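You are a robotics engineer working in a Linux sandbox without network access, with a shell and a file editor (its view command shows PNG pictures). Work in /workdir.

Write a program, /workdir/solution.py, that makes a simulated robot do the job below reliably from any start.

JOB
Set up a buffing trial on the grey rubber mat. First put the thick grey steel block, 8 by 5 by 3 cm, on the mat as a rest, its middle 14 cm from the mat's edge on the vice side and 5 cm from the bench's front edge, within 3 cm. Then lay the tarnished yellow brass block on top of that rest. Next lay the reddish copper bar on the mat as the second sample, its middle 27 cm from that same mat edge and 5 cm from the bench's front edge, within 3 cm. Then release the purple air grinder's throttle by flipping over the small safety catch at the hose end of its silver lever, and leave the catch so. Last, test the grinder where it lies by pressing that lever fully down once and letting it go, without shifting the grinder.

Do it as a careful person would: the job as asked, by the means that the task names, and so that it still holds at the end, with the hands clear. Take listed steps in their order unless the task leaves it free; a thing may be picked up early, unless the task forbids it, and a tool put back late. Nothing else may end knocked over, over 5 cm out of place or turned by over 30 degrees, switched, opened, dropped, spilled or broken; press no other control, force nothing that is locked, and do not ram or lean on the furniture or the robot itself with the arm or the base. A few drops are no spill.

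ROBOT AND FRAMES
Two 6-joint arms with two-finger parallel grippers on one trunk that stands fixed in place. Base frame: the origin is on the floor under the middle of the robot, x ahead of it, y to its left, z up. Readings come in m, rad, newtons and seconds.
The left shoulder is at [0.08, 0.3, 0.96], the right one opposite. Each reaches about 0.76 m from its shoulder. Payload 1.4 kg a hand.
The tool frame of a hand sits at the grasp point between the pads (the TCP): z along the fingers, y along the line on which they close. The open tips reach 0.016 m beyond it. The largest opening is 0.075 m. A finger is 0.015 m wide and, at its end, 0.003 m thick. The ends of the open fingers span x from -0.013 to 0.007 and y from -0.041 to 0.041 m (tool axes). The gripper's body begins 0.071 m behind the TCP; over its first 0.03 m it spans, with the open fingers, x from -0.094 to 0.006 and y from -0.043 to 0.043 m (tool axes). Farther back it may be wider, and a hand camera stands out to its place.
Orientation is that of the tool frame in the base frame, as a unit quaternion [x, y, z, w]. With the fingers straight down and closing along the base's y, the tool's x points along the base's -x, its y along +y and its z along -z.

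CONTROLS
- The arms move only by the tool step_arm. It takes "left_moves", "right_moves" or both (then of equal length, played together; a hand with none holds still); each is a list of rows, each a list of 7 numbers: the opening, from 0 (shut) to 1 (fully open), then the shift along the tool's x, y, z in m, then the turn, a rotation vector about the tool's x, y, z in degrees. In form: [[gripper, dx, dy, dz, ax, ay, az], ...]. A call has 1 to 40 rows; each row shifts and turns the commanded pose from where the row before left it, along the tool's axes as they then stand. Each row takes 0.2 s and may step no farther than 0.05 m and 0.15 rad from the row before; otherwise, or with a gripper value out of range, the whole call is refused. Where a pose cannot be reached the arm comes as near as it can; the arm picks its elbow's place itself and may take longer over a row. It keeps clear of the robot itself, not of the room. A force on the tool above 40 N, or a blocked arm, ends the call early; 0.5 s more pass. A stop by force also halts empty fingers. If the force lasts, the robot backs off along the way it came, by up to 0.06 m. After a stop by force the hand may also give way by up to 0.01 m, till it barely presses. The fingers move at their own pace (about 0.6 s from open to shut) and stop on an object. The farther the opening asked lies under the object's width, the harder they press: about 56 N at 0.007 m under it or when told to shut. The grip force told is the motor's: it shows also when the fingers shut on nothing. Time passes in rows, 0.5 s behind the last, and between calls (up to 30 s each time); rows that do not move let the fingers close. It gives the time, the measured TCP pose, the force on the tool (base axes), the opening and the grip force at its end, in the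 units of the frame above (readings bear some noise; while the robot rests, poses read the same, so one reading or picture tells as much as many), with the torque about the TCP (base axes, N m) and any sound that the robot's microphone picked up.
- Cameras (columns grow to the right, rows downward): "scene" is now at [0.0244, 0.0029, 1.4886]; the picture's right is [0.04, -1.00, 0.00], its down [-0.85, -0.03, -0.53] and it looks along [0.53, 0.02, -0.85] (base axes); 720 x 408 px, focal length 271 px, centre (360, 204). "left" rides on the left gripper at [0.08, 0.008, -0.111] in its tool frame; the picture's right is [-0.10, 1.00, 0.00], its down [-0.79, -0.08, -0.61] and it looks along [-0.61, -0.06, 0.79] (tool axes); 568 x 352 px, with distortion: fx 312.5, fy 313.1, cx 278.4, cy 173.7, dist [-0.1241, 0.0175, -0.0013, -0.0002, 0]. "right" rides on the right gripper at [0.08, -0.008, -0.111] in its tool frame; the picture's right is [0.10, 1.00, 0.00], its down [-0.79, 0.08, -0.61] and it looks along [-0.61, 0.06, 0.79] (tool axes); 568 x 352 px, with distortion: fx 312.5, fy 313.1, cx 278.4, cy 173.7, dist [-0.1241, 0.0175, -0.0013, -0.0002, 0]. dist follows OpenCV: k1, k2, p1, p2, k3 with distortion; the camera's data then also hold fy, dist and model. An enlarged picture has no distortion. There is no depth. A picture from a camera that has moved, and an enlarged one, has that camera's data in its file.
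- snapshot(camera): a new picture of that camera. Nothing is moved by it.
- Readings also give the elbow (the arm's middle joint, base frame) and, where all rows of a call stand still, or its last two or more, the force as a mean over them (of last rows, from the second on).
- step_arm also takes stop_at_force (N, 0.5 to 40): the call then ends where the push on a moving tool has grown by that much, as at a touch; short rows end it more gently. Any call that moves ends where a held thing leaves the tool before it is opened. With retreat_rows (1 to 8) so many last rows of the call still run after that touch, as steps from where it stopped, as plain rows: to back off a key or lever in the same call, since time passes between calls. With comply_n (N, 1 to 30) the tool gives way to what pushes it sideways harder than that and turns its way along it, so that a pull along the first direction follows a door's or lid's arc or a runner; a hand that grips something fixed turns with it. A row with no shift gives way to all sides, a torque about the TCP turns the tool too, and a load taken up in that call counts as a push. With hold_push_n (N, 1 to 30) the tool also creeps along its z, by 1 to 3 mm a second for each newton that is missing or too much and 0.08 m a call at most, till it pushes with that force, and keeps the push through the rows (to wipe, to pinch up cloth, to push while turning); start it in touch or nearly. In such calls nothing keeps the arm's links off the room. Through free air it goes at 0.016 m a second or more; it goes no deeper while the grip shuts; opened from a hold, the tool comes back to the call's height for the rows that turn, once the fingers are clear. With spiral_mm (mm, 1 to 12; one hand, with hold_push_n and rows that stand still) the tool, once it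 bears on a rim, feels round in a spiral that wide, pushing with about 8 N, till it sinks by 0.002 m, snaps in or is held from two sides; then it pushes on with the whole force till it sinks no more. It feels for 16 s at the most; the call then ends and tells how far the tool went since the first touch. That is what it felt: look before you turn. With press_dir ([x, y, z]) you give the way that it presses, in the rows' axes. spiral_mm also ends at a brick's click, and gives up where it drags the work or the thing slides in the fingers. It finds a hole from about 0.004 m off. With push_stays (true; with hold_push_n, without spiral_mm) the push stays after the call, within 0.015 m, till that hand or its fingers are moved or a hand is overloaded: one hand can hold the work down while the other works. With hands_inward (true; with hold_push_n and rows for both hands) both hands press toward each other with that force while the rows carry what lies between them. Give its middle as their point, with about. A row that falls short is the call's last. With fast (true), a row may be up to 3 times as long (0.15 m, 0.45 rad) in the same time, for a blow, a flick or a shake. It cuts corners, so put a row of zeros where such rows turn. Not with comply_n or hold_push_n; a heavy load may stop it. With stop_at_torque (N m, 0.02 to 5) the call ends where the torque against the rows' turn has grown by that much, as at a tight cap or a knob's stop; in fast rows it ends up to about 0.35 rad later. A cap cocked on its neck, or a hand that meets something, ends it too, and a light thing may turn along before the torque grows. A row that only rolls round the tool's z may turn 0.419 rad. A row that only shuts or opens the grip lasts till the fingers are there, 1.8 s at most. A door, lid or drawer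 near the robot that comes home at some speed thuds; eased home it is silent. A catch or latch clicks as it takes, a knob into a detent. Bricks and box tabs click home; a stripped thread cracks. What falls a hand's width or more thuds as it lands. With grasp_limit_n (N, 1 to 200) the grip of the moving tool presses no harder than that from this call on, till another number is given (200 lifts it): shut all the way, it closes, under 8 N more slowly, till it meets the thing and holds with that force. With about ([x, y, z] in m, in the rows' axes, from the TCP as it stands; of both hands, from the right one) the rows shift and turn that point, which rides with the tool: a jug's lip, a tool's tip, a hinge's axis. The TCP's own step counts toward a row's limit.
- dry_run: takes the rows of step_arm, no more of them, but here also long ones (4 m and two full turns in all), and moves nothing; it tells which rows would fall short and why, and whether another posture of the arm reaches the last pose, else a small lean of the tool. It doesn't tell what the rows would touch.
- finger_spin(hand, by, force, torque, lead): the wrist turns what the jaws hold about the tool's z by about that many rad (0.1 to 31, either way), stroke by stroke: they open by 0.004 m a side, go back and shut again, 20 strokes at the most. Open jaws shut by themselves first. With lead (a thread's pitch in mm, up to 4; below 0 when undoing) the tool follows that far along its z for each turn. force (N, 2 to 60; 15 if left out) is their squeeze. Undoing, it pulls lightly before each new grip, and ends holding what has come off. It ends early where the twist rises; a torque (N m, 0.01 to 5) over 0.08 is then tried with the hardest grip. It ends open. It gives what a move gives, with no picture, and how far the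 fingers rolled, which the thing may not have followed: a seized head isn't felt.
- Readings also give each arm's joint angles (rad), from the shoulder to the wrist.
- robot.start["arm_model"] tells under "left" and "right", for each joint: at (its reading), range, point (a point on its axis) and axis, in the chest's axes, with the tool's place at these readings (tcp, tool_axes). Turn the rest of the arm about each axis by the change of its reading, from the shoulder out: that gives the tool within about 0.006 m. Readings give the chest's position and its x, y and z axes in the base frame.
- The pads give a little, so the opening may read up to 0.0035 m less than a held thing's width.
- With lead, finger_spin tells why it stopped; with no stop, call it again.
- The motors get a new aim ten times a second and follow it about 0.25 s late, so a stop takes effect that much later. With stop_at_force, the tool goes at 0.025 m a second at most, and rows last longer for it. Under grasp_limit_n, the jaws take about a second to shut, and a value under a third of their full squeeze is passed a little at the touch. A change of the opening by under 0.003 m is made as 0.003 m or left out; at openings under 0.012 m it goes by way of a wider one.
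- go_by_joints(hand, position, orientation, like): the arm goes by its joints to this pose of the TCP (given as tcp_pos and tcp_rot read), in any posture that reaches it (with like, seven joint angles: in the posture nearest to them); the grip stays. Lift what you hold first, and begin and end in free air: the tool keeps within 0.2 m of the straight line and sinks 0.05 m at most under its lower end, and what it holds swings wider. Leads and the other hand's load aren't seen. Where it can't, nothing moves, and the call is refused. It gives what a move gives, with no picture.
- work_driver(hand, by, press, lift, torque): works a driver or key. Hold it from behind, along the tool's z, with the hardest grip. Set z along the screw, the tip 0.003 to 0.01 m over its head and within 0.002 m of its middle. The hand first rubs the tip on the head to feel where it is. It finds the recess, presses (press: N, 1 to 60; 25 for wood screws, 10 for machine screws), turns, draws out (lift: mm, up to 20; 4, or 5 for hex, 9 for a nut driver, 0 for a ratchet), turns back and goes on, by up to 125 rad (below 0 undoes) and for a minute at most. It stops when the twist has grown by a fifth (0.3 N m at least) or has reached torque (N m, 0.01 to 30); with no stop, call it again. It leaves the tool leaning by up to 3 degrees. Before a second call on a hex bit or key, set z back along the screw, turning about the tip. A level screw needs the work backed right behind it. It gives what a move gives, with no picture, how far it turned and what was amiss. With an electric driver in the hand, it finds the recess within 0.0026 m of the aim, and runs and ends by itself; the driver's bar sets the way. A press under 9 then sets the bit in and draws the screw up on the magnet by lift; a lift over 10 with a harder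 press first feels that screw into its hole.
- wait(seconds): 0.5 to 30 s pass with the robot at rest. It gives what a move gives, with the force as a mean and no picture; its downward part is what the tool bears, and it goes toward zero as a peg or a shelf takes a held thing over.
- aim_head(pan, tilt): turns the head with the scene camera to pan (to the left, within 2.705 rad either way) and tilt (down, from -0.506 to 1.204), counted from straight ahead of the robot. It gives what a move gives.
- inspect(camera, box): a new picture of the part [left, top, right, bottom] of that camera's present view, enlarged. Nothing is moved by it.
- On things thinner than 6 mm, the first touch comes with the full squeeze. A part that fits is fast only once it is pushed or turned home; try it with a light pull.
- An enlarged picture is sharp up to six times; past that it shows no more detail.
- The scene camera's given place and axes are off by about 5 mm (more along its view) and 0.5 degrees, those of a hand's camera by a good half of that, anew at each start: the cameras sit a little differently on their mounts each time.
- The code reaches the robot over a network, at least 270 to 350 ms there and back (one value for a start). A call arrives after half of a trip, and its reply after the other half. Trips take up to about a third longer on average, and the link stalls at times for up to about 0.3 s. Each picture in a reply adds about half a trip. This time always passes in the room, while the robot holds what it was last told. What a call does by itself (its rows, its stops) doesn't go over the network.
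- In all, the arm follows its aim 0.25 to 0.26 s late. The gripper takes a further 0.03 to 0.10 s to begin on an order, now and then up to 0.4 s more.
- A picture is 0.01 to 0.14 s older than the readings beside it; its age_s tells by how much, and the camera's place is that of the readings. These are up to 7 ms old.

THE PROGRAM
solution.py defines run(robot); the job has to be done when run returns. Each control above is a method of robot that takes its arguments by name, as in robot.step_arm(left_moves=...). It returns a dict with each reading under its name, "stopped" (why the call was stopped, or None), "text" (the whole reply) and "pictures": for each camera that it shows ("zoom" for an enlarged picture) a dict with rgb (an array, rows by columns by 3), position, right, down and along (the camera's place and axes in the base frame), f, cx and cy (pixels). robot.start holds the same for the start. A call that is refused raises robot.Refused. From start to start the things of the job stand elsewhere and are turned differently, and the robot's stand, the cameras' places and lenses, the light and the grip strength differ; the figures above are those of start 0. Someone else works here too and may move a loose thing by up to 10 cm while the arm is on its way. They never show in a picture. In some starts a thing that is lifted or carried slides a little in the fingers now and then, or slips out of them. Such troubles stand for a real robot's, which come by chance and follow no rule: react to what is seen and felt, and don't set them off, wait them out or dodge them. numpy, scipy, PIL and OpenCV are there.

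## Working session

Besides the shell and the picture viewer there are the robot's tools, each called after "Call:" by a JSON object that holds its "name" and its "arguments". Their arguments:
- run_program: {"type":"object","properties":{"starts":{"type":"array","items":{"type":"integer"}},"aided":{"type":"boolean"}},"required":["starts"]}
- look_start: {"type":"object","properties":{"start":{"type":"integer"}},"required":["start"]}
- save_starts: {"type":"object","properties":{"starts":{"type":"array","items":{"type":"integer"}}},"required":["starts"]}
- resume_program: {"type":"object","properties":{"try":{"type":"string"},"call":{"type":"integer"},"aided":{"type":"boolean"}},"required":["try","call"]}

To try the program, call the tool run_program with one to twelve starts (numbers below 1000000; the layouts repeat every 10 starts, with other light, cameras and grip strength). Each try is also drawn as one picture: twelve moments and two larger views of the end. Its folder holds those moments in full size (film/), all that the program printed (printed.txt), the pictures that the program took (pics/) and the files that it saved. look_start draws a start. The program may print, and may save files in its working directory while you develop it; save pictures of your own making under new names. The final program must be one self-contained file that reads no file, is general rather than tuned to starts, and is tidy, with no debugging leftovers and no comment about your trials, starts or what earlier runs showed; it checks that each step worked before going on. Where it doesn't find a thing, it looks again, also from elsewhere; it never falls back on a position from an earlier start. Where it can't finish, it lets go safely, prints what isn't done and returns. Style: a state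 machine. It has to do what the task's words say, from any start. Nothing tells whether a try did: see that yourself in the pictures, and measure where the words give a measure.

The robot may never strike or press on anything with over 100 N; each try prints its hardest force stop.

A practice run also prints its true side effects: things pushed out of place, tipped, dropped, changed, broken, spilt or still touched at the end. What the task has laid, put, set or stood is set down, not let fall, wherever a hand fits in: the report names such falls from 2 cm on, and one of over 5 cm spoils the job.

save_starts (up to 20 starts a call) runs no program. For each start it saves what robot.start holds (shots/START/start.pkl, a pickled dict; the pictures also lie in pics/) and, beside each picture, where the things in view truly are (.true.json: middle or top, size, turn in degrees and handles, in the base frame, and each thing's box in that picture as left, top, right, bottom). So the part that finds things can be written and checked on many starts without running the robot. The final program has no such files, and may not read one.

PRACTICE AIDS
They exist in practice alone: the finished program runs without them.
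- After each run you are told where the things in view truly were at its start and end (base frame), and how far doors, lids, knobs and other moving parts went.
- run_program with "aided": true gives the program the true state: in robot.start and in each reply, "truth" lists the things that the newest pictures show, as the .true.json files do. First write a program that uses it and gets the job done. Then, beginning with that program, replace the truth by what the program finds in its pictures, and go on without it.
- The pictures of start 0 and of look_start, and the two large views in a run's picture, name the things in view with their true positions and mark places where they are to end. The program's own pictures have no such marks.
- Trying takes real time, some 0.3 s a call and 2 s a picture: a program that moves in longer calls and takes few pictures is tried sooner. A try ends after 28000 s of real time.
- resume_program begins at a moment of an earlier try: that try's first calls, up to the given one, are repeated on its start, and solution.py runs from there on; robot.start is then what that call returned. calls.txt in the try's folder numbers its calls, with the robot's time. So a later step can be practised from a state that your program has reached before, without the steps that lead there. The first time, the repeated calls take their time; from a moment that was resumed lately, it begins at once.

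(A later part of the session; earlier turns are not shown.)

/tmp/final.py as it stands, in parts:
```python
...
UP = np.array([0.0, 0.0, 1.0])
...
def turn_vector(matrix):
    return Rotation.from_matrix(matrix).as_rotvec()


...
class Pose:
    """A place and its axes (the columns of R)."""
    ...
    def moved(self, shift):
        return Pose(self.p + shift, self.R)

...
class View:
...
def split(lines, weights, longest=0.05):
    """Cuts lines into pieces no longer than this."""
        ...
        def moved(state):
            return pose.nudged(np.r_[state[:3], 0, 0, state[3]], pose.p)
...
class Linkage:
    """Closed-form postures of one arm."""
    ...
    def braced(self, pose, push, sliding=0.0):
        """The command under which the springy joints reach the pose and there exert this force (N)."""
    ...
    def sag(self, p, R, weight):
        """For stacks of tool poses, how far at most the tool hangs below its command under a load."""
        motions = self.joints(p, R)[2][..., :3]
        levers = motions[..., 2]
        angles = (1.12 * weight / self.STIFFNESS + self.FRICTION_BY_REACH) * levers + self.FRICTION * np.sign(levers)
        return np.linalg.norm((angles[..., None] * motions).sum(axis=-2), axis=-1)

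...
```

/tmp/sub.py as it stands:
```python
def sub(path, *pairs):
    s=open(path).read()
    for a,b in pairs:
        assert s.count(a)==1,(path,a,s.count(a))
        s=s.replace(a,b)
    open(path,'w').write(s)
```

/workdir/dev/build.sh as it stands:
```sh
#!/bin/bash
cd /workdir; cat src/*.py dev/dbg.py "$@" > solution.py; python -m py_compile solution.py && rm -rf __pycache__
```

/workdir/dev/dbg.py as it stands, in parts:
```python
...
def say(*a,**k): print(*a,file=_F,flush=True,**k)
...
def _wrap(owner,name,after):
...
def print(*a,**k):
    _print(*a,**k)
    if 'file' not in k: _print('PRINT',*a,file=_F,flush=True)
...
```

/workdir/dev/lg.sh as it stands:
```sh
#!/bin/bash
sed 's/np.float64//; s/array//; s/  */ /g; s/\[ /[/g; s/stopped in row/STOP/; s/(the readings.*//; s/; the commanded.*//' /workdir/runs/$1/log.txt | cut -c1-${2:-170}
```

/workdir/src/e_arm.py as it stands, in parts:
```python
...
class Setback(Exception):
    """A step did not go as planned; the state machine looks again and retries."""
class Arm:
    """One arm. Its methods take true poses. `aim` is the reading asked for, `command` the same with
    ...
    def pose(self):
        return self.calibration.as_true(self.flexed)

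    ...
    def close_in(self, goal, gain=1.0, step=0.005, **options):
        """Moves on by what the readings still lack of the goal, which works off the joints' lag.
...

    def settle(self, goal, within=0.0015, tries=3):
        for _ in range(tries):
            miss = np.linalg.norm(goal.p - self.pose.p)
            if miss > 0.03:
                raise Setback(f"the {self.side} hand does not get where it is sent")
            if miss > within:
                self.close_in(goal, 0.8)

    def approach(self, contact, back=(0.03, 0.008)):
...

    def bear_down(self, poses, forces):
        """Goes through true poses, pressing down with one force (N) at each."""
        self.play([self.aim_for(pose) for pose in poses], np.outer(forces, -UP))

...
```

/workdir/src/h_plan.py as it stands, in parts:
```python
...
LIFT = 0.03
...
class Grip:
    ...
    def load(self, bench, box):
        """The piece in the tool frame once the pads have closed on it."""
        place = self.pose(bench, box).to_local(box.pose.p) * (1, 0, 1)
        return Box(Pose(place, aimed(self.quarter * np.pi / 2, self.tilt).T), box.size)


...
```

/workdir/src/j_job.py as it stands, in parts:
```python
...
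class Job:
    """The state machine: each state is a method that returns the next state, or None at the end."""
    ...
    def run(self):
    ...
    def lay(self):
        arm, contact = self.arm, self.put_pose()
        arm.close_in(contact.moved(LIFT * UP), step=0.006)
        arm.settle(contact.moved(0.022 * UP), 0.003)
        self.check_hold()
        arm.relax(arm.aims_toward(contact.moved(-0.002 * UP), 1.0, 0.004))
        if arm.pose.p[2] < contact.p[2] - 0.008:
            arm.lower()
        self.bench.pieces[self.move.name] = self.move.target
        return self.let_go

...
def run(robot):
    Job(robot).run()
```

```bash
cd /workdir; dev/lg.sh 046_start71 170 | grep -A9 "^PEAK"; dev/lg.sh 046_start75 150 | grep -B2 -A3 "STOP.*w0\|w0.0 STOP" | grep -v PRINT
```

```text
PEAK 20.229535724591422
 t520.9 l bear_down<stroke n5 p[601.2 -12.6 981.5] lag[-2. -0.6 -9.4][1.1 1.4 -0.1] w73.7 heard: click stops so far: 1 T[499. -209. 896.]
 press tip [18.7 2.6 30.6] w73.7 F8.1 [0.7 -0.8 8.2] c 64.1 l 6.6 g [-1.1 0.9 1. ] roll -1 heard: click
 t522.8 l bear_down<stroke n2 p[602.3 -11.1 992.6] lag[-1.9 -1.4 12.4][-1.6 -2.2 0.2] w74.5 STOP 2 (left hand): the arm was blocked (hand on something outside)
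 press tip [16.8 -0.4 41.1] w74.5 F0.0 [-2.4 2.2 2.9] c 64.2 l 0.5 g [-0.7 -2.1 1. ] roll 6 heard: thud STOP 2 (left hand): the arm was blocked (hand on something outside
 t524.9 l relax<press n6 p[604.4 -13.3 1032. ] lag[3.7 -3.2 -30.9][2.5 4.5 -0.3] w74.9 stops so far: 2 T[499. -209. 896.]
 press tip [16.3 0.8 81.1] w74.9 F0.0 [0. 0.5 -2.6] c 64.2 l -0.0 g [-0.9 -1.1 1. ] roll 4
PRINT press: the left arm was STOP 2 (left hand): the arm was blocked (hand on something outside)
 t526.1 l relax<recover n2 p[604.4 -13.4 1032.1] lag[3.7 -3.3 -30.8][2.5 4.5 -0.3] w74.9 stops so far: 2 T[499. -209. 896.]
 t533.1 l follow<travel n24 p[192. 466.8 1054.5] lag[3. 1.8 3.7][0.1 -0.9 -0.3] w74.9 stops so far: 2 T[499. -209. 896.]
--
PEAK 20.183062487683323
 t569.2 l bear_down<stroke n5 p[603.4 -12.4 984.1] lag[-0.5 0.5 -7.7][2.4 1.6 -0.1] w74.1 stops so far: 2 T[499. -209. 896.]
 press tip [20. 1.5 33.4] w74.1 F8.1 [1. -1. 9.] c 64.3 l 5.1 g [-1. -0.1 1. ] roll 1
 t571.0 l bear_down<stroke n2 p[604. -9.9 992.6] lag[-0.7 0.7 11.5][-0.3 -1.4 0.5] w74.5 STOP 2 (left hand): the arm was blocked (hand on something outside)
 press tip [19.1 -0.5 41.2] w74.5 F0.0 [-2.1 1.3 4.6] c 64.4 l 0.1 g [-0.7 -2.1 1. ] roll 7 heard: click, thud STOP 2 (left hand): the arm was blocked (hand on something 
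 t573.0 l relax<press n6 p[606.4 -13.2 1034.7] lag[4. -4.2 -28.3][2.5 4.3 -0.4] w74.9 stops so far: 3 T[499. -209. 896.]
 press tip [17.5 -0. 83.9] w74.9 F0.0 [1.3 -0.9 -1.6] c 64.4 l -0.0 g [-0.9 -1.1 1. ] roll 5
PRINT press: the left arm was STOP 2 (left hand): the arm was blocked (hand on something outside)
 t574.2 l relax<recover n2 p[606.4 -13.2 1034.9] lag[4. -4.2 -28.1][2.5 4.3 -0.4] w74.9 stops so far: 3 T[499. -209. 896.]
 t581.3 l follow<travel n24 p[192.4 468. 1051.2] lag[-0.3 1.7 1.6][0. -1.2 0.2] w74.9 stops so far: 3 T[499. -209. 896.]
 t139.4 r set_opening<grip n1 p[571.6 -22.2 903.4] lag[-0.2 1. -0.4][0.4 0.2 0.3] w49.9 T[578. -21. 903.]
 t144.7 r lift<lift n22 p[574.1 -21.6 933.3] lag[3.1 0.6 2.9][0.9 -0.5 -0.2] w49.9 T[581. -18. 933.]
 t147.7 r follow<travel n16 p[584.9 -66. 1023.7] lag[46. 86.1 63.2][12.3 -8.8 -39.8] w0.0 STOP 8 (right hand): the held thing left the tool
 t148.9 r relax<recover n2 p[584.9 -66. 1023.7] lag[0. 0. 0.][0.1 -0. 0.2] w0.0 T[574. -57. 903.]
 t150.4 r set_opening<let_go n1 p[585.1 -66.9 1023.9] lag[0.2 -0.9 0.2][0.1 -0. 0.1] w71.0 T[574. -57. 903.]
--
 t189.4 r close_in<settle n1 p[572.2 -60.1 904.3] lag[1.7 0.6 3.2][0.2 -0.4 0.2] w71.0 T[574. -57. 903.]
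 t191.2 r set_opening<grip n1 p[571.5 -60.8 903.1] lag[1.1 -0.1 1.9][0.1 -0.1 0. ] w49.9 T[573. -56. 903.]
 t196.4 r lift<lift n22 p[596.7 -47.4 997.7] lag[23.9 10.9 65. ][5.4 -10.9 0.1] w0.0 STOP 21 (right hand): the held thing left the tool
 t197.7 r relax<recover n2 p[596.7 -47.4 997.6] lag[0. 0. -0.1][0. 0. 0.] w0.0 T[574. -55. 903.]
 t199.1 r set_opening<let_go n1 p[596.6 -47.1 997.6] lag[-0.1 0.3 -0.1][-0.1 -0. -0. ] w71.0 T[574. -55. 903.]
--
 t678.0 r lift<lift n13 p[539. -261.3 928.4] lag[0.5 -1.3 -5.4][0.1 0.4 -0.4] w24.6 T[546. -252. 919.]
 t679.5 r close_in<settle n2 p[539.6 -259.7 932.9] lag[1.4 -0.9 -5.7][0. 0.2 -0.2] w24.6 T[547. -253. 924.]
 t681.5 r follow<travel n3 p[537.7 -280.6 981.5] lag[6. 1.5 14.8][0.6 -2.9 -0. ] w0.0 STOP 4 (right hand): the held thing left the tool
 t682.8 r relax<recover n2 p[537.7 -280.6 981.5] lag[0. 0. 0.][0. 0. 0.] w0.0 T[543. -265. 896.]
 t684.1 r set_opening<let_go n1 p[537.7 -280.6 981.5] lag[0. 0. 0.][0. 0. 0.] w45.8 T[543. -265. 896.]
--
 t721.3 r set_opening<grip n1 p[533. -275.5 902.3] lag[-0.3 -0.3 0.7][0.3 -0.2 -0.2] w24.6 T[543. -265. 896.]
 t724.8 r lift<lift n13 p[534.2 -276.1 926.7] lag[1.1 -0.3 -5.9][0. 0.6 0.3] w24.6 T[544. -266. 919.]
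 t726.0 r close_in<settle n2 p[542.2 -274.5 954.6] lag[8.8 0.8 16.5][0.3 -3.5 0.4] w0.0 STOP 3 (right hand): the held thing left the tool
 t727.2 r relax<recover n2 p[542.3 -275.5 953.9] lag[0.1 -1. -0.6][-0.1 0. -0.2] w0.0 T[546. -267. 896.]
 t728.7 r set_opening<let_go n1 p[542.2 -275.4 953.9] lag[0.1 -0.9 -0.6][-0.2 0. -0.2] w46.4 T[546. -267. 896.]
```

```bash
cd /workdir; cat dev/py.sh; grep -h "blocked;" runs/*/printed.txt | sort | uniq -c; grep -l "blocked;" runs/*/log.txt; cat > /tmp/t1.py <<'E'
import pickle,glob,re
for d in sorted(glob.glob('/workdir/runs/04[1-6]_start*')+glob.glob('/workdir/runs/039_start*')):
    k=int(d.split('start')[1])
    try: L=pickle.load(open(d+'/log.pkl','rb'))
    except Exception: continue
    s=pickle.load(open(f'/workdir/shots/{k%10}/start.pkl','rb'))
    out=[]
    for t,m in L:
        if t=='match' and m['without']==('steel',):
            lk=Linkage(s['arm_model'][m['side']],np.array(s['chest position']))
            p,R=m['reading']; p=p+0.04*R[:,2]
            c=lk.braced(Pose(p,R),9.24*1.055*UP)
            out.append(f"{m['side'][0]} sag {lk.sag(p,R,9.24):.3f} braced {np.linalg.norm(c.p-p):.3f} ang {np.degrees(np.linalg.norm(turn_vector(c.R@R.T))):.1f}")
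    if out: print(d[-11:],out)
E
dev/py.sh /tmp/t1.py
```

```text
#!/bin/bash
# usage: py.sh script.py [args]
cd /workdir; s=$1; shift
cat src/*.py dev/draw.py $s > /tmp/_run_$$.py; python /tmp/_run_$$.py "$@"
      2 grip: the right arm was stopped in row 22 (right hand): the arm was blocked; the commanded pose is now the measured one
      1 lay: the left arm was stopped in row 4 (left hand): the arm was blocked; the commanded pose is now the measured one
runs/025_start5/log.txt
runs/026_start5/log.txt
runs/027_start5/log.txt
runs/028_start5/log.txt
runs/046_start71/log.txt
039_start50 ['l sag 0.060 braced 0.048 ang 8.4']
039_start51 ['l sag 0.094 braced 0.079 ang 13.4']
039_start56 ['l sag 0.066 braced 0.054 ang 9.4', 'r sag 0.069 braced 0.057 ang 10.3']
039_start57 ['l sag 0.068 braced 0.056 ang 9.9']
039_start58 ['l sag 0.075 braced 0.062 ang 10.6']
039_start59 ['l sag 0.085 braced 0.070 ang 11.8']
042_start61 ['l sag 0.095 braced 0.080 ang 13.5']
042_start62 ['l sag 0.082 braced 0.068 ang 11.7']
042_start63 ['l sag 0.088 braced 0.073 ang 12.3']
042_start64 ['l sag 0.055 braced 0.044 ang 7.4']
042_start65 ['l sag 0.095 braced 0.080 ang 13.3', 'r sag 0.073 braced 0.060 ang 10.7']
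042_start66 ['l sag 0.066 braced 0.054 ang 9.4', 'r sag 0.069 braced 0.057 ang 10.3']
045_start32 ['l sag 0.083 braced 0.069 ang 11.7']
045_start44 ['l sag 0.057 braced 0.046 ang 7.8']
045_start67 ['l sag 0.069 braced 0.057 ang 10.1']
045_start68 ['l sag 0.079 braced 0.065 ang 11.1']
045_start69 ['r sag 0.068 braced 0.055 ang 10.0']
045_start70 ['l sag 0.065 braced 0.053 ang 9.4']
046_start71 ['l sag 0.095 braced 0.080 ang 13.5']
046_start75 ['l sag 0.091 braced 0.076 ang 12.7', 'r sag 0.070 braced 0.057 ang 10.0', 'r sag 0.072 braced 0.059 ang 10.5']
```

```bash
cd /workdir; cat > /tmp/e3.py <<'E'
_rows=Arm.rows
def rows(self,aims,pushes):
    st=list(_rows(self,aims,pushes)); self.lastcmd=st[-1][1][0]; self.before=self.reading; return st
Arm.rows=rows
def _off(r,t,arm,*a,**k):
    if np.linalg.norm(arm.push)>5 or arm.reply['stopped']:
        ref=arm.before if arm.reply['stopped'] else arm.reading
        d=arm.lastcmd.p-ref.p
        say('OFF %.1f'%(np.linalg.norm(d)*1000),d*1000,'%.1f deg'%np.degrees(np.linalg.norm(turn_vector(arm.lastcmd.R@ref.R.T))),'sag %.1f'%(1000*arm.linkage.sag(ref.p,ref.R,9.24)),arm.reply['stopped'] or '')
_wrap(Arm,'play',_off)
def experiment(robot):
    job=_T['job']=Job(robot); job.ROUNDS=1
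    job.clear=lambda: None
    job.run()
E
dev/build.sh dev/trace.py /tmp/e3.py; grep -B3 "blocked;" runs/02[5-8]_start5/log.txt | sed 's/  */ /g' | cut -c1-200 | tail -20
```

```text
runs/026_start5/log.txt- t104.2 r set_opening<grip n1 p[528. 115.4 896.2] lag[17.8 15.3 29.8][ 4.5 -5.3 0.3] w49.9 stops so far: 1 T[527. 107. 895.]
runs/026_start5/log.txt: t110.0 r lift<grip n22 p[513.7 102.7 898.2] lag[-12.6 -12.4 -27.1][-3. 3.1 0. ] w49.8 stopped in row 22 (right hand): the arm was blocked; the commanded pose is now the measur
runs/026_start5/log.txt:PRINT grip: the right arm was stopped in row 22 (right hand): the arm was blocked; the commanded pose is now the measured one
--
runs/027_start5/log.txt- LAG 0.08297758023523566 0.2451649844746378
runs/027_start5/log.txt- t 66.9 r experiment<run n3 p[540. 122.8 983.1] lag[ 1.5 -1.4 8.9][ 0.3 -0.7 -0.4] w49.9 T[541. 119. 971.]
runs/027_start5/log.txt- LAG 0.08350555581989601 0.24753971304196257
runs/027_start5/log.txt: t 69.4 r follow<experiment n6 p[524.7 110.3 910. ] lag[-15.1 -15.1 -39.1][-5.3 6.1 -0.1] w49.8 stopped in row 6 (right hand): the arm was blocked; the commanded pose is now th
runs/027_start5/log.txt:the right arm was stopped in row 6 (right hand): the arm was blocked; the commanded pose is now the measured one
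--
runs/027_start5/log.txt-chest axes: [[1.0, 0.0, 0.0], [0.0, 1.0, 0.0], [0.0, 0.0, 1.0]]
runs/027_start5/log.txt-head pan, tilt: [0.002, 0.85]
runs/027_start5/log.txt-stops so far: 1
runs/027_start5/log.txt:stopped in row 6 (right hand): the arm was blocked; the commanded pose is now the measured one
--
runs/028_start5/log.txt- LAG 0.110 0.302 [-108.6 -9.9 -183.8 2.3 -3.2] [17.1, 14.6, -5.9]
runs/028_start5/log.txt- t 67.9 r follow<experiment n3 p[542.1 124.2 969.4] lag[3.7 0. 5.2][ 0.5 -0.9 -0.3] w49.9 T[543. 121. 955.]
runs/028_start5/log.txt- LAG 0.107 0.291 [ -94.4 -28.1 -168.4 3.5 -2.3] [14.5, 12.6, -4.4]
runs/028_start5/log.txt: t 69.4 r follow<experiment n1 p[522.1 108.2 912.3] lag[-17.7 -17.2 -51.8][-6.6 7.4 -0.2] w49.9 stopped in row 1 (right hand): the arm was blocked; the commanded pose is now th
runs/028_start5/log.txt:the right arm was stopped in row 1 (right hand): the arm was blocked; the commanded pose is now the measured one
```

Call:
{"name": "run_program", "arguments": {"starts": [71,61], "aided": true}}

```text
start 71: the program ran to its end; ended at 90 s after 49 calls; force stops 0; side effects: none; picture: runs/047_start71/film.png
truly, at the start (base frame, m): rough steel block middle [0.488, 0.159, 0.895], turned -40.0 degrees; rubber bench mat top [0.525, -0.21, 0.888], turned -90.0 degrees; tarnished brass block middle [0.622, 0.182, 0.89], turned 45.0 degrees; tarnished copper bar middle [0.588, 0.26, 0.888], turned 0.0 degrees; throttle lever middle [0.601, -0.049, 0.942], turned to -0.0 degrees (shut 0.0, open 10.0); vice jaw middle [0.418, 0.388, 0.955], slid to -0.0004 (shut -0.036, open 0.07); vice handle middle [0.324, 0.388, 0.933], turned to -39.4 degrees (shut 0.0, open 360.0); vice tommy bar middle [0.321, 0.43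, 0.882], slid to -0.0 (shut 0.0, open 0.132); air hose coupler middle [0.58, -0.147, 0.908], turned -12.0 degrees; coupler locking sleeve middle [0.584, -0.126, 0.908], slid to -0.0 (shut 0.0, open 0.005); fine buffing disc middle [0.635, 0.107, 0.909], turned -12.0 degrees; grinder spindle middle [0.631, 0.086, 0.909], turned to 0.0 degrees (shut 0.0, open 360.0); lamp power switch middle [0.429, -0.05, 0.767], turned to 14.0 degrees (shut -14.0, open 14.0); rubber bench mat middle [0.681, -0.294, 0.884], turned -91.0 degrees; air die grinder middle [0.602, -0.043, 0.912], turned -12.0 degrees; steel bushing middle [0.725, 0.088, 0.888], turned -90.0 degrees
truly, at the end (base frame, m): rough steel block middle [0.491, -0.066, 0.903], turned -75.0 degrees; rubber bench mat top [0.525, -0.21, 0.888], turned -90.0 degrees; tarnished copper bar middle [0.588, 0.26, 0.888], turned 0.0 degrees; throttle safety catch middle [0.593, -0.087, 0.948], turned to -0.0 degrees (shut 0.0, open 65.0); throttle lever middle [0.601, -0.049, 0.942], turned to -0.0 degrees (shut 0.0, open 10.0); coupler locking sleeve middle [0.584, -0.126, 0.908], slid to -0.0 (shut 0.0, open 0.005); air hose coupler middle [0.58, -0.147, 0.908], turned -12.0 degrees; air die grinder middle [0.602, -0.043, 0.912], turned -12.0 degrees; lamp power switch middle [0.429, -0.05, 0.767], turned to 14.0 degrees (shut -14.0, open 14.0); rubber bench mat middle [0.681, -0.295, 0.884], turned -91.0 degrees; cutting oil bottle middle [0.793, -0.012, 0.953], turned -90.0 degrees; oil bottle nozzle cap middle [0.793, -0.012, 1.03], turned -90.0 degrees; wash bottle middle [0.826, -0.107, 0.969], turned -90.0 degrees; drilled steel strap middle [0.771, 0.133, 0.881], turned -129.0 degrees; pin punch middle [0.825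, 0.071, 0.885], turned 174.0 degrees; centre drill middle [0.798, 0.125, 0.883], turned -105.0 degrees
truly, parts that move: throttle lever turns from 0 (shut) to 10 (open) degrees: -0 at the start, -0 to -0 on the way, -0 at the end; vice jaw slides from -36 (shut) to 70 (open) mm: -0.4 at the start, -0.4 to -0.4 on the way, -0.4 at the end; vice handle turns from 0 (shut) to 360 (open) degrees: -39.4 at the start, -39.4 to -39.4 on the way, -39.4 at the end; vice tommy bar slides from 0 (shut) to 132 (open) mm: -0 at the start, -0 to -0 on the way, -0 at the end; coupler locking sleeve slides from 0 (shut) to 5 (open) mm: -0 at the start, -0 to -0 on the way, -0 at the end; grinder spindle turns from 0 (shut) to 360 (open) degrees: 0 at the start, 0 to 0 on the way, 0 at the end; lamp power switch turns from -14 (shut) to 14 (open) degrees: 14 at the start, 14 to 14 on the way, 14 at the end; throttle safety catch turns from 0 (shut) to 65 (open) degrees: -0 at the start, -0 to -0 on the way, -0 at the end
lay: the left arm was stopped in row 2 (left hand): the arm was blocked; the commanded pose is now the measured one
Not done: steel, brass, copper, catch, lever

start 61: the program ran to its end; ended at 89 s after 46 calls; force stops 0; side effects: none; picture: runs/047_start61/film.png
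truly, at the start (base frame, m): rough steel block middle [0.488, 0.159, 0.895], turned -40.0 degrees; rubber bench mat top [0.525, -0.21, 0.888], turned -90.0 degrees; tarnished brass block middle [0.622, 0.182, 0.89], turned 45.0 degrees; tarnished copper bar middle [0.588, 0.26, 0.888], turned 0.0 degrees; throttle lever middle [0.601, -0.049, 0.942], turned to -0.0 degrees (shut 0.0, open 10.0); vice jaw middle [0.418, 0.388, 0.955], slid to -0.0004 (shut -0.036, open 0.07); vice handle middle [0.324, 0.388, 0.933], turned to -39.4 degrees (shut 0.0, open 360.0); air hose coupler middle [0.58, -0.147, 0.908], turned -12.0 degrees; coupler locking sleeve middle [0.584, -0.126, 0.908], slid to -0.0 (shut 0.0, open 0.005); fine buffing disc middle [0.635, 0.107, 0.909], turned -12.0 degrees; lamp power switch middle [0.429, -0.05, 0.767], turned to 14.0 degrees (shut -14.0, open 14.0); grinder spindle middle [0.631, 0.086, 0.909], turned to 0.0 degrees (shut 0.0, open 360.0); rubber bench mat middle [0.681, -0.294, 0.884], turned -91.0 degrees; air die grinder middle [0.602, -0.043, 0.912], turned -12.0 degrees; steel bushing middle [0.725, 0.088, 0.888], turned -90.0 degrees; stainless rag can middle [0.75, 0.29, 0.971], turned -90.0 degrees
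truly, at the end (base frame, m): rough steel block middle [0.498, -0.075, 0.903], turned -75.0 degrees; rubber bench mat top [0.525, -0.21, 0.888], turned -90.0 degrees; tarnished copper bar middle [0.588, 0.26, 0.888], turned 0.0 degrees; throttle safety catch middle [0.593, -0.087, 0.948], turned to -0.0 degrees (shut 0.0, open 65.0); throttle lever middle [0.601, -0.049, 0.942], turned to -0.0 degrees (shut 0.0, open 10.0); coupler locking sleeve middle [0.584, -0.126, 0.908], slid to -0.0 (shut 0.0, open 0.005); air hose coupler middle [0.58, -0.147, 0.908], turned -12.0 degrees; air die grinder middle [0.602, -0.043, 0.912], turned -12.0 degrees; lamp power switch middle [0.429, -0.05, 0.767], turned to 14.0 degrees (shut -14.0, open 14.0); rubber bench mat middle [0.68, -0.294, 0.884], turned -91.0 degrees; cutting oil bottle middle [0.793, -0.012, 0.953], turned -90.0 degrees; oil bottle nozzle cap middle [0.793, -0.012, 1.03], turned -90.0 degrees; wash bottle middle [0.826, -0.107, 0.969], turned -90.0 degrees; drilled steel strap middle [0.771, 0.133, 0.881], turned -129.0 degrees; pin punch middle [0.825, 0.071, 0.885], turned 174.0 degrees; centre drill middle [0.798, 0.125, 0.883], turned -105.0 degrees
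truly, parts that move: throttle lever turns from 0 (shut) to 10 (open) degrees: -0 at the start, -0 to -0 on the way, -0 at the end; vice jaw slides from -36 (shut) to 70 (open) mm: -0.4 at the start, -0.4 to -0.4 on the way, -0.4 at the end; vice handle turns from 0 (shut) to 360 (open) degrees: -39.4 at the start, -39.4 to -39.4 on the way, -39.4 at the end; coupler locking sleeve slides from 0 (shut) to 5 (open) mm: -0 at the start, -0 to -0 on the way, -0 at the end; lamp power switch turns from -14 (shut) to 14 (open) degrees: 14 at the start, 14 to 14 on the way, 14 at the end; grinder spindle turns from 0 (shut) to 360 (open) degrees: 0 at the start, 0 to 0 on the way, 0 at the end; vice tommy bar slides from 0 (shut) to 132 (open) mm: -0 at the start, -0 to -0 on the way, -0 at the end; throttle safety catch turns from 0 (shut) to 65 (open) degrees: -0 at the start, -0 to -0 on the way, -0 at the end
Not done: brass, copper, catch, lever
```

```bash
cd /workdir; for r in 047_start71 047_start61; do dev/lg.sh $r 150 | grep -A16 "lift<lift"; done; grep -h "LAG\|blocked;" runs/028_start5/log.txt | cut -c1-90 | tail -14
```

```text
 t 73.1 l lift<lift n22 p[482.3 155.7 924.1] lag[4.2 -0.4 1. ][0. -0.9 0. ] w49.8 T[489. 158. 921.]
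OFF 73.1 [26.3 -12.2 67.1] 12.5 deg sag 83.2 
 t 76.8 l follow<travel n13 p[487.6 -53.4 966.5] lag[4.6 -2.8 5.4][-1.1 -1.2 0. ] w49.8 T[495. -48. 965.]
OFF 60.7 [9.4 -18. 57.2] 10.4 deg sag 89.8 
LOAD d06 [-1.1 -0.3 -1.8] [-0. -1.5 -0. ] 0.88
MATCH d07 True firm 0.90 err [-2. 11.9 -13.4][2.7 3.6 -0.3] step 6.5 0.3 seen 0.28
 t 82.4 l close_in<lay n8 p[493.8 -79.1 938.6] lag[6.3 -5.6 7.7][-1.2 -2. -0.2] w49.8 T[502. -78. 934.]
OFF 65.4 [14.3 -18.6 61.1] 11.0 deg sag 95.9 
 t 84.0 l close_in<settle n2 p[490.6 -75.5 923.3] lag[5. -4.3 -0.3][-0.6 -1.2 -0.1] w49.8 T[497. -76. 918.]
OFF 74.8 [12.5 -17.5 71.7] 11.9 deg sag 93.8 
 t 85.7 l close_in<settle n1 p[485.3 -67.3 909.2] lag[-2. 5.6 -23.5][3. 1.7 0.7] w49.8 STOP 2 (left hand): the arm was blocked
OFF 85.6 [12.8 -17.3 82.8] 13.3 deg sag 93.8 STOP 2 (left hand): the arm was blocked
PRINT lay: the left arm was STOP 2 (left hand): the arm was blocked
 t 87.0 l relax<recover n2 p[485.3 -67.2 909.2] lag[0. 0.1 0. ][0. 0. 0.] w49.8 stops so far: 1 T[491. -66. 903.]
 t 88.6 l lower<recover n4 p[485.4 -67.8 907.6] lag[0.1 -0.4 14.6][-0.5 -0.6 0.1] w49.8 stops so far: 1 T[491. -66. 903.]
 t 89.8 l set_opening<let_go n1 p[491.5 -74.9 911.2] lag[5.9 -7.4 18.9][-2.4 -2.3 -0.4] w71.1 stops so far: 1 T[491. -66. 903.]
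PRINT Not done: steel, brass, copper, catch, lever
 t 71.5 l lift<lift n22 p[486.8 156.4 924.7] lag[4.4 -1.3 1.5][-0.3 -0.8 -0.1] w49.9 T[491. 159. 922.]
OFF 71.7 [25.3 -12.3 65.9] 12.3 deg sag 82.4 
 t 75.2 l follow<travel n13 p[491.3 -54.3 966.9] lag[3.3 -3.8 5.8][-1. -1.3 -0.2] w49.9 T[496. -49. 966.]
OFF 59.3 [10.1 -16.7 56.1] 10.2 deg sag 88.9 
LOAD d06 [1.3 0.4 -2.2] [0. -1.4 0. ] 0.88
MATCH d07 True firm 0.91 err [1. 11.5 -12.6][2.7 3.2 0.1] step 6.2 0.3 seen 0.26
 t 80.9 l close_in<lay n8 p[497.1 -77.4 937.7] lag[6.2 -4.7 6.5][-1.3 -1.8 0.1] w49.9 T[502. -77. 932.]
OFF 65.6 [14. -19.3 61.2] 11.0 deg sag 94.6 
 t 82.5 l close_in<settle n2 p[494. -75.8 927.3] lag[5.4 -3.6 2.5][-0.8 -1.1 0.1] w49.9 T[498. -75. 920.]
OFF 76.3 [10.2 -19.1 73.1] 12.3 deg sag 93.0 
 t 87.1 l relax<lay n19 p[493.7 -77.3 909.5] lag[3.6 -2.8 3.3][-0.8 -1. 0.2] w49.9 T[498. -75. 904.]
 t 88.4 l set_opening<let_go n1 p[491.5 -75.8 908.4] lag[1.4 -1.4 2.1][-0.5 -0.6 0.1] w70.9 T[498. -75. 903.]
PRINT Not done: brass, copper, catch, lever
   LAG 0.082 0.248 [ -59.4  -26.  -162.     4.5   -1.4] [-13.0, -11.9, -14.7]
   LAG 0.082 0.247 [ -69.4   -9.9 -167.5    4.9   -0.1] [-8.2, -6.9, -11.7]
   LAG 0.110 0.302 [-108.6   -9.9 -183.8    2.3   -3.2] [17.1, 14.6, -5.9]
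   LAG 0.107 0.291 [ -94.4  -28.1 -168.4    3.5   -2.3] [14.5, 12.6, -4.4]
 t 69.4 r follow<experiment n1 p[522.1 108.2 912.3] lag[-17.7 -17.2 -51.8][-6.6  7.4 -0.2]
the right arm was stopped in row 1 (right hand): the arm was blocked; the commanded pose i
```

```bash
cd /workdir; PYTHONPATH=/tmp python - <<'E'
from sub import sub
sub('src/j_job.py',
('''        arm.close_in(contact.moved(LIFT * UP), step=0.006)
        arm.settle(contact.moved(0.022 * UP), 0.003)
''','''        arm.sink(contact, (LIFT, 0.021, 0.014))
'''))
sub('src/e_arm.py',
('''    def bear_down(self''','''    def sink(self, contact, heights):
        """Closes in on these heights over the contact, always downward: a laden arm that sticks on
        its way up counts as blocked."""
        for height in heights:
            goal = contact.moved(min(height, self.pose.p[2] - contact.p[2] - 0.004) * UP)
            self.close_in(goal, step=0.006)
            self.check_near(goal)

    def bear_down(self'''),
('''    def settle(self, goal, within=0.0015, tries=3):
        for _ in range(tries):
            miss = np.linalg.norm(goal.p - self.pose.p)
            if miss > 0.03:
                raise Setback(f"the {self.side} hand does not get where it is sent")
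            if miss > within:
                self.close_in(goal, 0.8)
''','''    def check_near(self, goal):
        if np.linalg.norm(goal.p - self.pose.p) > 0.03:
            raise Setback(f"the {self.side} hand does not get where it is sent")

    def settle(self, goal, within=0.0015, tries=3):
        for _ in range(tries):
            self.check_near(goal)
            if np.linalg.norm(goal.p - self.pose.p) > within:
                self.close_in(goal, 0.8)
'''))
E
sed -i 's/job.ROUNDS=_T.get(.rounds.,12)/job.ROUNDS=_T.get("rounds",20)/' dev/trace.py; dev/build.sh dev/trace.py; tail -2 dev/trace.py
```

```text
def experiment(robot):
    job=_T['job']=Job(robot); job.ROUNDS=_T.get("rounds",20); job.run()
```

Call:
{"name": "run_program", "arguments": {"starts": [71,75,72,73], "aided": true}}

```text
start 71: the program ran to its end; ended at 477 s after 240 calls; force stops 0; side effects: none; picture: runs/048_start71/film.png
truly, at the start (base frame, m): rough steel block middle [0.488, 0.159, 0.895], turned -40.0 degrees; rubber bench mat top [0.525, -0.21, 0.888], turned -90.0 degrees; tarnished brass block middle [0.622, 0.182, 0.89], turned 45.0 degrees; tarnished copper bar middle [0.588, 0.26, 0.888], turned 0.0 degrees; throttle lever middle [0.601, -0.049, 0.942], turned to -0.0 degrees (shut 0.0, open 10.0); vice jaw middle [0.418, 0.388, 0.955], slid to -0.0004 (shut -0.036, open 0.07); vice handle middle [0.324, 0.388, 0.933], turned to -39.4 degrees (shut 0.0, open 360.0); vice tommy bar middle [0.321, 0.43, 0.882], slid to -0.0 (shut 0.0, open 0.132); air hose coupler middle [0.58, -0.147, 0.908], turned -12.0 degrees; coupler locking sleeve middle [0.584, -0.126, 0.908], slid to -0.0 (shut 0.0, open 0.005); fine buffing disc middle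 [0.635, 0.107, 0.909], turned -12.0 degrees; grinder spindle middle [0.631, 0.086, 0.909], turned to 0.0 degrees (shut 0.0, open 360.0); lamp power switch middle [0.429, -0.05, 0.767], turned to 14.0 degrees (shut -14.0, open 14.0); rubber bench mat middle [0.681, -0.294, 0.884], turned -91.0 degrees; air die grinder middle [0.602, -0.043, 0.912], turned -12.0 degrees; steel bushing middle [0.725, 0.088, 0.888], turned -90.0 degrees
truly, at the end (base frame, m): rough steel block middle [0.494, -0.068, 0.903], turned -75.0 degrees; rubber bench mat top [0.525, -0.21, 0.888], turned -90.0 degrees; tarnished brass block middle [0.491, -0.071, 0.928], turned -75.0 degrees; tarnished copper bar middle [0.494, -0.208, 0.896], turned 59.0 degrees; throttle lever middle [0.595, -0.048, 0.943], turned to -0.0 degrees (shut 0.0, open 10.0); vice handle middle [0.324, 0.388, 0.933], turned to -39.4 degrees (shut 0.0, open 360.0); vice tommy bar middle [0.321, 0.43, 0.882], slid to -0.0 (shut 0.0, open 0.132); aluminium workpiece middle [0.43, 0.385, 1.023], turned -90.0 degrees; vice jaw middle [0.418, 0.388, 0.955], slid to -0.0004 (shut -0.036, open 0.07)
truly, parts that move: throttle lever turns from 0 (shut) to 10 (open) degrees: -0 at the start, -0 to -0 on the way, -0 at the end; vice jaw slides from -36 (shut) to 70 (open) mm: -0.4 at the start, -0.4 to -0.4 on the way, -0.4 at the end; vice handle turns from 0 (shut) to 360 (open) degrees: -39.4 at the start, -39.4 to -39.4 on the way, -39.4 at the end; vice tommy bar slides from 0 (shut) to 132 (open) mm: -0 at the start, -0 to -0 on the way, -0 at the end; coupler locking sleeve slides from 0 (shut) to 5 (open) mm: -0 at the start, -0 to -0 on the way, -0 at the end; grinder spindle turns from 0 (shut) to 360 (open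) degrees: 0 at the start, 0 to 13240.3 on the way, 13240.3 at the end; lamp power switch turns from -14 (shut) to 14 (open) degrees: 14 at the start, 14 to 14 on the way, 14 at the end; throttle safety catch turns from 0 (shut) to 65 (open) degrees: -0 at the start, -0 to 64.5 on the way, 64.2 at the end
lay: the left arm was stopped in row 4 (left hand): the arm was blocked; the commanded pose is now the measured one
reach: the copper is no longer where it was
All done.

start 75: the program ran to its end; ended at 580 s after 279 calls; force stops 0; side effects: none; picture: runs/048_start75/film.png
truly, at the start (base frame, m): rough steel block middle [0.54, 0.121, 0.895], turned -142.0 degrees; rubber bench mat top [0.575, -0.26, 0.888], turned -90.0 degrees; tarnished brass block middle [0.645, 0.107, 0.89], turned -25.0 degrees; tarnished copper bar middle [0.578, 0.218, 0.888], turned 0.0 degrees; throttle safety catch middle [0.643, -0.137, 0.948], turned to -0.0 degrees (shut 0.0, open 65.0); throttle lever middle [0.651, -0.099, 0.942], turned to -0.0 degrees (shut 0.0, open 10.0); vice handle middle [0.374, 0.338, 0.933], turned to -39.4 degrees (shut 0.0, open 360.0); vice tommy bar middle [0.371, 0.38, 0.882], slid to -0.0 (shut 0.0, open 0.132); lamp power switch middle [0.479, -0.1, 0.767], turned to 14.0 degrees (shut -14.0, open 14.0); air hose coupler middle [0.63, -0.197, 0.908], turned -12.0 degrees; coupler locking sleeve middle [0.634, -0.176, 0.908], slid to -0.0 (shut 0.0, open 0.005); vice jaw middle [0.468, 0.338, 0.955], slid to -0.0004 (shut -0.036, open 0.07); aluminium workpiece middle [0.48, 0.335, 1.023], turned -90.0 degrees; rubber bench mat middle [0.731, -0.344, 0.884], turned -91.0 degrees; air die grinder middle [0.652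, -0.093, 0.912], turned -12.0 degrees; grinder spindle middle [0.681, 0.036, 0.909], turned to 0.0 degrees (shut 0.0, open 360.0)
truly, at the end (base frame, m): rough steel block middle [0.548, -0.124, 0.903], turned -105.0 degrees; rubber bench mat top [0.575, -0.26, 0.888], turned -90.0 degrees; tarnished brass block middle [0.547, -0.129, 0.928], turned 67.0 degrees; tarnished copper bar middle [0.551, -0.252, 0.896], turned 60.0 degrees; throttle safety catch middle [0.646, -0.124, 0.944], turned to 64.3 degrees (shut 0.0, open 65.0); throttle lever middle [0.652, -0.099, 0.943], turned to -0.0 degrees (shut 0.0, open 10.0); vice handle middle [0.374, 0.338, 0.933], turned to -39.4 degrees (shut 0.0, open 360.0); vice tommy bar middle [0.371, 0.38, 0.882], slid to -0.0 (shut 0.0, open 0.132); aluminium workpiece middle [0.48, 0.335, 1.023], turned -90.0 degrees; vice jaw middle [0.468, 0.338, 0.955], slid to -0.0004 (shut -0.036, open 0.07)
truly, parts that move: throttle safety catch turns from 0 (shut) to 65 (open) degrees: -0 at the start, -0 to 64.3 on the way, 64.3 at the end; throttle lever turns from 0 (shut) to 10 (open) degrees: -0 at the start, -0 to -0 on the way, -0 at the end; vice handle turns from 0 (shut) to 360 (open) degrees: -39.4 at the start, -39.4 to -39.4 on the way, -39.4 at the end; vice tommy bar slides from 0 (shut) to 132 (open) mm: -0 at the start, -0 to -0 on the way, -0 at the end; lamp power switch turns from -14 (shut) to 14 (open) degrees: 14 at the start, 14 to 14 on the way, 14 at the end; coupler locking sleeve slides from 0 (shut) to 5 (open) mm: -0 at the start, -0 to -0 on the way, -0 at the end; vice jaw slides from -36 (shut) to 70 (open) mm: -0.4 at the start, -0.4 to -0.4 on the way, -0.4 at the end; grinder spindle turns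 from 0 (shut) to 360 (open) degrees: 0 at the start, 0 to 13719.9 on the way, 13719.9 at the end
carry: the right arm was stopped in row 4 (right hand): the held thing left the tool; the commanded pose is now the measured one
All done.

start 72: the program ran to its end; ended at 407 s after 208 calls; force stops 0; side effects: none; picture: runs/048_start72/film.png
truly, at the start (base frame, m): rough steel block middle [0.511, 0.207, 0.895], turned -173.0 degrees; rubber bench mat top [0.525, -0.16, 0.888], turned -90.0 degrees; tarnished brass block middle [0.606, 0.208, 0.89], turned -180.0 degrees; tarnished copper bar middle [0.568, 0.281, 0.888], turned 0.0 degrees; throttle lever middle [0.601, 0.001, 0.942], turned to -0.0 degrees (shut 0.0, open 10.0); vice jaw middle [0.418, 0.438, 0.955], slid to -0.0004 (shut -0.036, open 0.07); vice handle middle [0.324, 0.438, 0.933], turned to -39.4 degrees (shut 0.0, open 360.0); vice tommy bar middle [0.321, 0.48, 0.882], slid to -0.0 (shut 0.0, open 0.132); aluminium workpiece middle [0.43, 0.435, 1.023], turned -90.0 degrees; air hose coupler middle [0.58, -0.097, 0.908], turned -12.0 degrees; fine buffing disc middle [0.635, 0.157, 0.909], turned -12.0 degrees; grinder spindle middle [0.631, 0.136, 0.909], turned to 0.0 degrees (shut 0.0, open 360.0); rubber bench mat middle [0.681, -0.244, 0.884], turned -91.0 degrees; coupler locking sleeve middle [0.584, -0.076, 0.908], slid to -0.0 (shut 0.0, open 0.005); lamp power switch middle [0.429, 0.0, 0.767], turned to 14.0 degrees (shut -14.0, open 14.0); air die grinder middle [0.602, 0.007, 0.912], turned -12.0 degrees
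truly, at the end (base frame, m): rough steel block middle [0.499, -0.027, 0.903], turned 104.0 degrees; rubber bench mat top [0.525, -0.16, 0.888], turned -90.0 degrees; tarnished brass block middle [0.503, -0.029, 0.928], turned 105.0 degrees; tarnished copper bar middle [0.493, -0.147, 0.896], turned -67.0 degrees; throttle lever middle [0.598, 0.002, 0.943], turned to -0.0 degrees (shut 0.0, open 10.0); vice handle middle [0.324, 0.438, 0.933], turned to -39.4 degrees (shut 0.0, open 360.0); vice tommy bar middle [0.321, 0.48, 0.882], slid to -0.0 (shut 0.0, open 0.132); aluminium workpiece middle [0.43, 0.435, 1.023], turned -90.0 degrees; vice jaw middle [0.418, 0.438, 0.955], slid to -0.0004 (shut -0.036, open 0.07)
truly, parts that move: throttle lever turns from 0 (shut) to 10 (open) degrees: -0 at the start, -0 to -0 on the way, -0 at the end; vice jaw slides from -36 (shut) to 70 (open) mm: -0.4 at the start, -0.4 to -0.4 on the way, -0.4 at the end; vice handle turns from 0 (shut) to 360 (open) degrees: -39.4 at the start, -39.4 to -39.4 on the way, -39.4 at the end; vice tommy bar slides from 0 (shut) to 132 (open) mm: -0 at the start, -0 to -0 on the way, -0 at the end; grinder spindle turns from 0 (shut) to 360 (open) degrees: 0 at the start, 0 to 16197.7 on the way, 16197.7 at the end; coupler locking sleeve slides from 0 (shut) to 5 (open) mm: -0 at the start, -0 to -0 on the way, -0 at the end; lamp power switch turns from -14 (shut) to 14 (open) degrees: 14 at the start, 14 to 14 on the way, 14 at the end; throttle safety catch turns from 0 (shut) to 65 (open) degrees: -0 at the start, -0 to 64.5 on the way, 64.5 at the end
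reach: the copper is no longer where it was
All done.

start 73: the program ran to its end; ended at 459 s after 242 calls; force stops 0; side effects: none; picture: runs/048_start73/film.png
truly, at the start (base frame, m): rough steel block middle [0.491, 0.155, 0.895], turned 34.0 degrees; rubber bench mat top [0.525, -0.21, 0.888], turned -90.0 degrees; tarnished brass block middle [0.618, 0.163, 0.89], turned 36.0 degrees; tarnished copper bar middle [0.529, 0.266, 0.888], turned 0.0 degrees; throttle lever middle [0.601, -0.049, 0.942], turned to -0.0 degrees (shut 0.0, open 10.0); vice jaw middle [0.418, 0.388, 0.955], slid to -0.0004 (shut -0.036, open 0.07); vice handle middle [0.324, 0.388, 0.933], turned to -39.4 degrees (shut 0.0, open 360.0); vice tommy bar middle [0.321, 0.43, 0.882], slid to -0.0 (shut 0.0, open 0.132); air hose coupler middle [0.58, -0.147, 0.908], turned -12.0 degrees; coupler locking sleeve middle [0.584, -0.126, 0.908], slid to -0.0 (shut 0.0, open 0.005); fine buffing disc middle [0.635, 0.107, 0.909], turned -12.0 degrees; grinder spindle middle [0.631, 0.086, 0.909], turned to 0.0 degrees (shut 0.0, open 360.0); lamp power switch middle [0.429, -0.05, 0.767], turned to 14.0 degrees (shut -14.0, open 14.0); rubber bench mat middle [0.681, -0.294, 0.884], turned -91.0 degrees; air die grinder middle [0.602, -0.043, 0.912], turned -12.0 degrees; steel bushing middle [0.725, 0.088, 0.888], turned -90.0 degrees
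truly, at the end (base frame, m): rough steel block middle [0.496, -0.076, 0.903], turned -83.0 degrees; rubber bench mat top [0.525, -0.21, 0.888], turned -90.0 degrees; tarnished brass block middle [0.497, -0.08, 0.928], turned -82.0 degrees; tarnished copper bar middle [0.499, -0.198, 0.896], turned 67.0 degrees; throttle safety catch middle [0.599, -0.075, 0.944], turned to 64.2 degrees (shut 0.0, open 65.0); throttle lever middle [0.603, -0.05, 0.943], turned to -0.0 degrees (shut 0.0, open 10.0); vice handle middle [0.324, 0.388, 0.933], turned to -39.4 degrees (shut 0.0, open 360.0); vice tommy bar middle [0.321, 0.43, 0.882], slid to -0.0 (shut 0.0, open 0.132); aluminium workpiece middle [0.43, 0.385, 1.023], turned -90.0 degrees; vice jaw middle [0.418, 0.388, 0.955], slid to -0.0004 (shut -0.036, open 0.07)
truly, parts that move: throttle lever turns from 0 (shut) to 10 (open) degrees: -0 at the start, -0 to -0 on the way, -0 at the end; vice jaw slides from -36 (shut) to 70 (open) mm: -0.4 at the start, -0.4 to -0.4 on the way, -0.4 at the end; vice handle turns from 0 (shut) to 360 (open) degrees: -39.4 at the start, -39.4 to -39.4 on the way, -39.4 at the end; vice tommy bar slides from 0 (shut) to 132 (open) mm: -0 at the start, -0 to -0 on the way, -0 at the end; coupler locking sleeve slides from 0 (shut) to 5 (open) mm: -0 at the start, -0 to -0 on the way, -0 at the end; grinder spindle turns from 0 (shut) to 360 (open) degrees: 0 at the start, -1.2 to 16068.9 on the way, 16068.9 at the end; lamp power switch turns from -14 (shut) to 14 (open) degrees: 14 at the start, 14 to 14 on the way, 14 at the end; throttle safety catch turns from 0 (shut) to 65 (open) degrees: -0 at the start, -0 to 64.2 on the way, 64.2 at the end
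All done.
```

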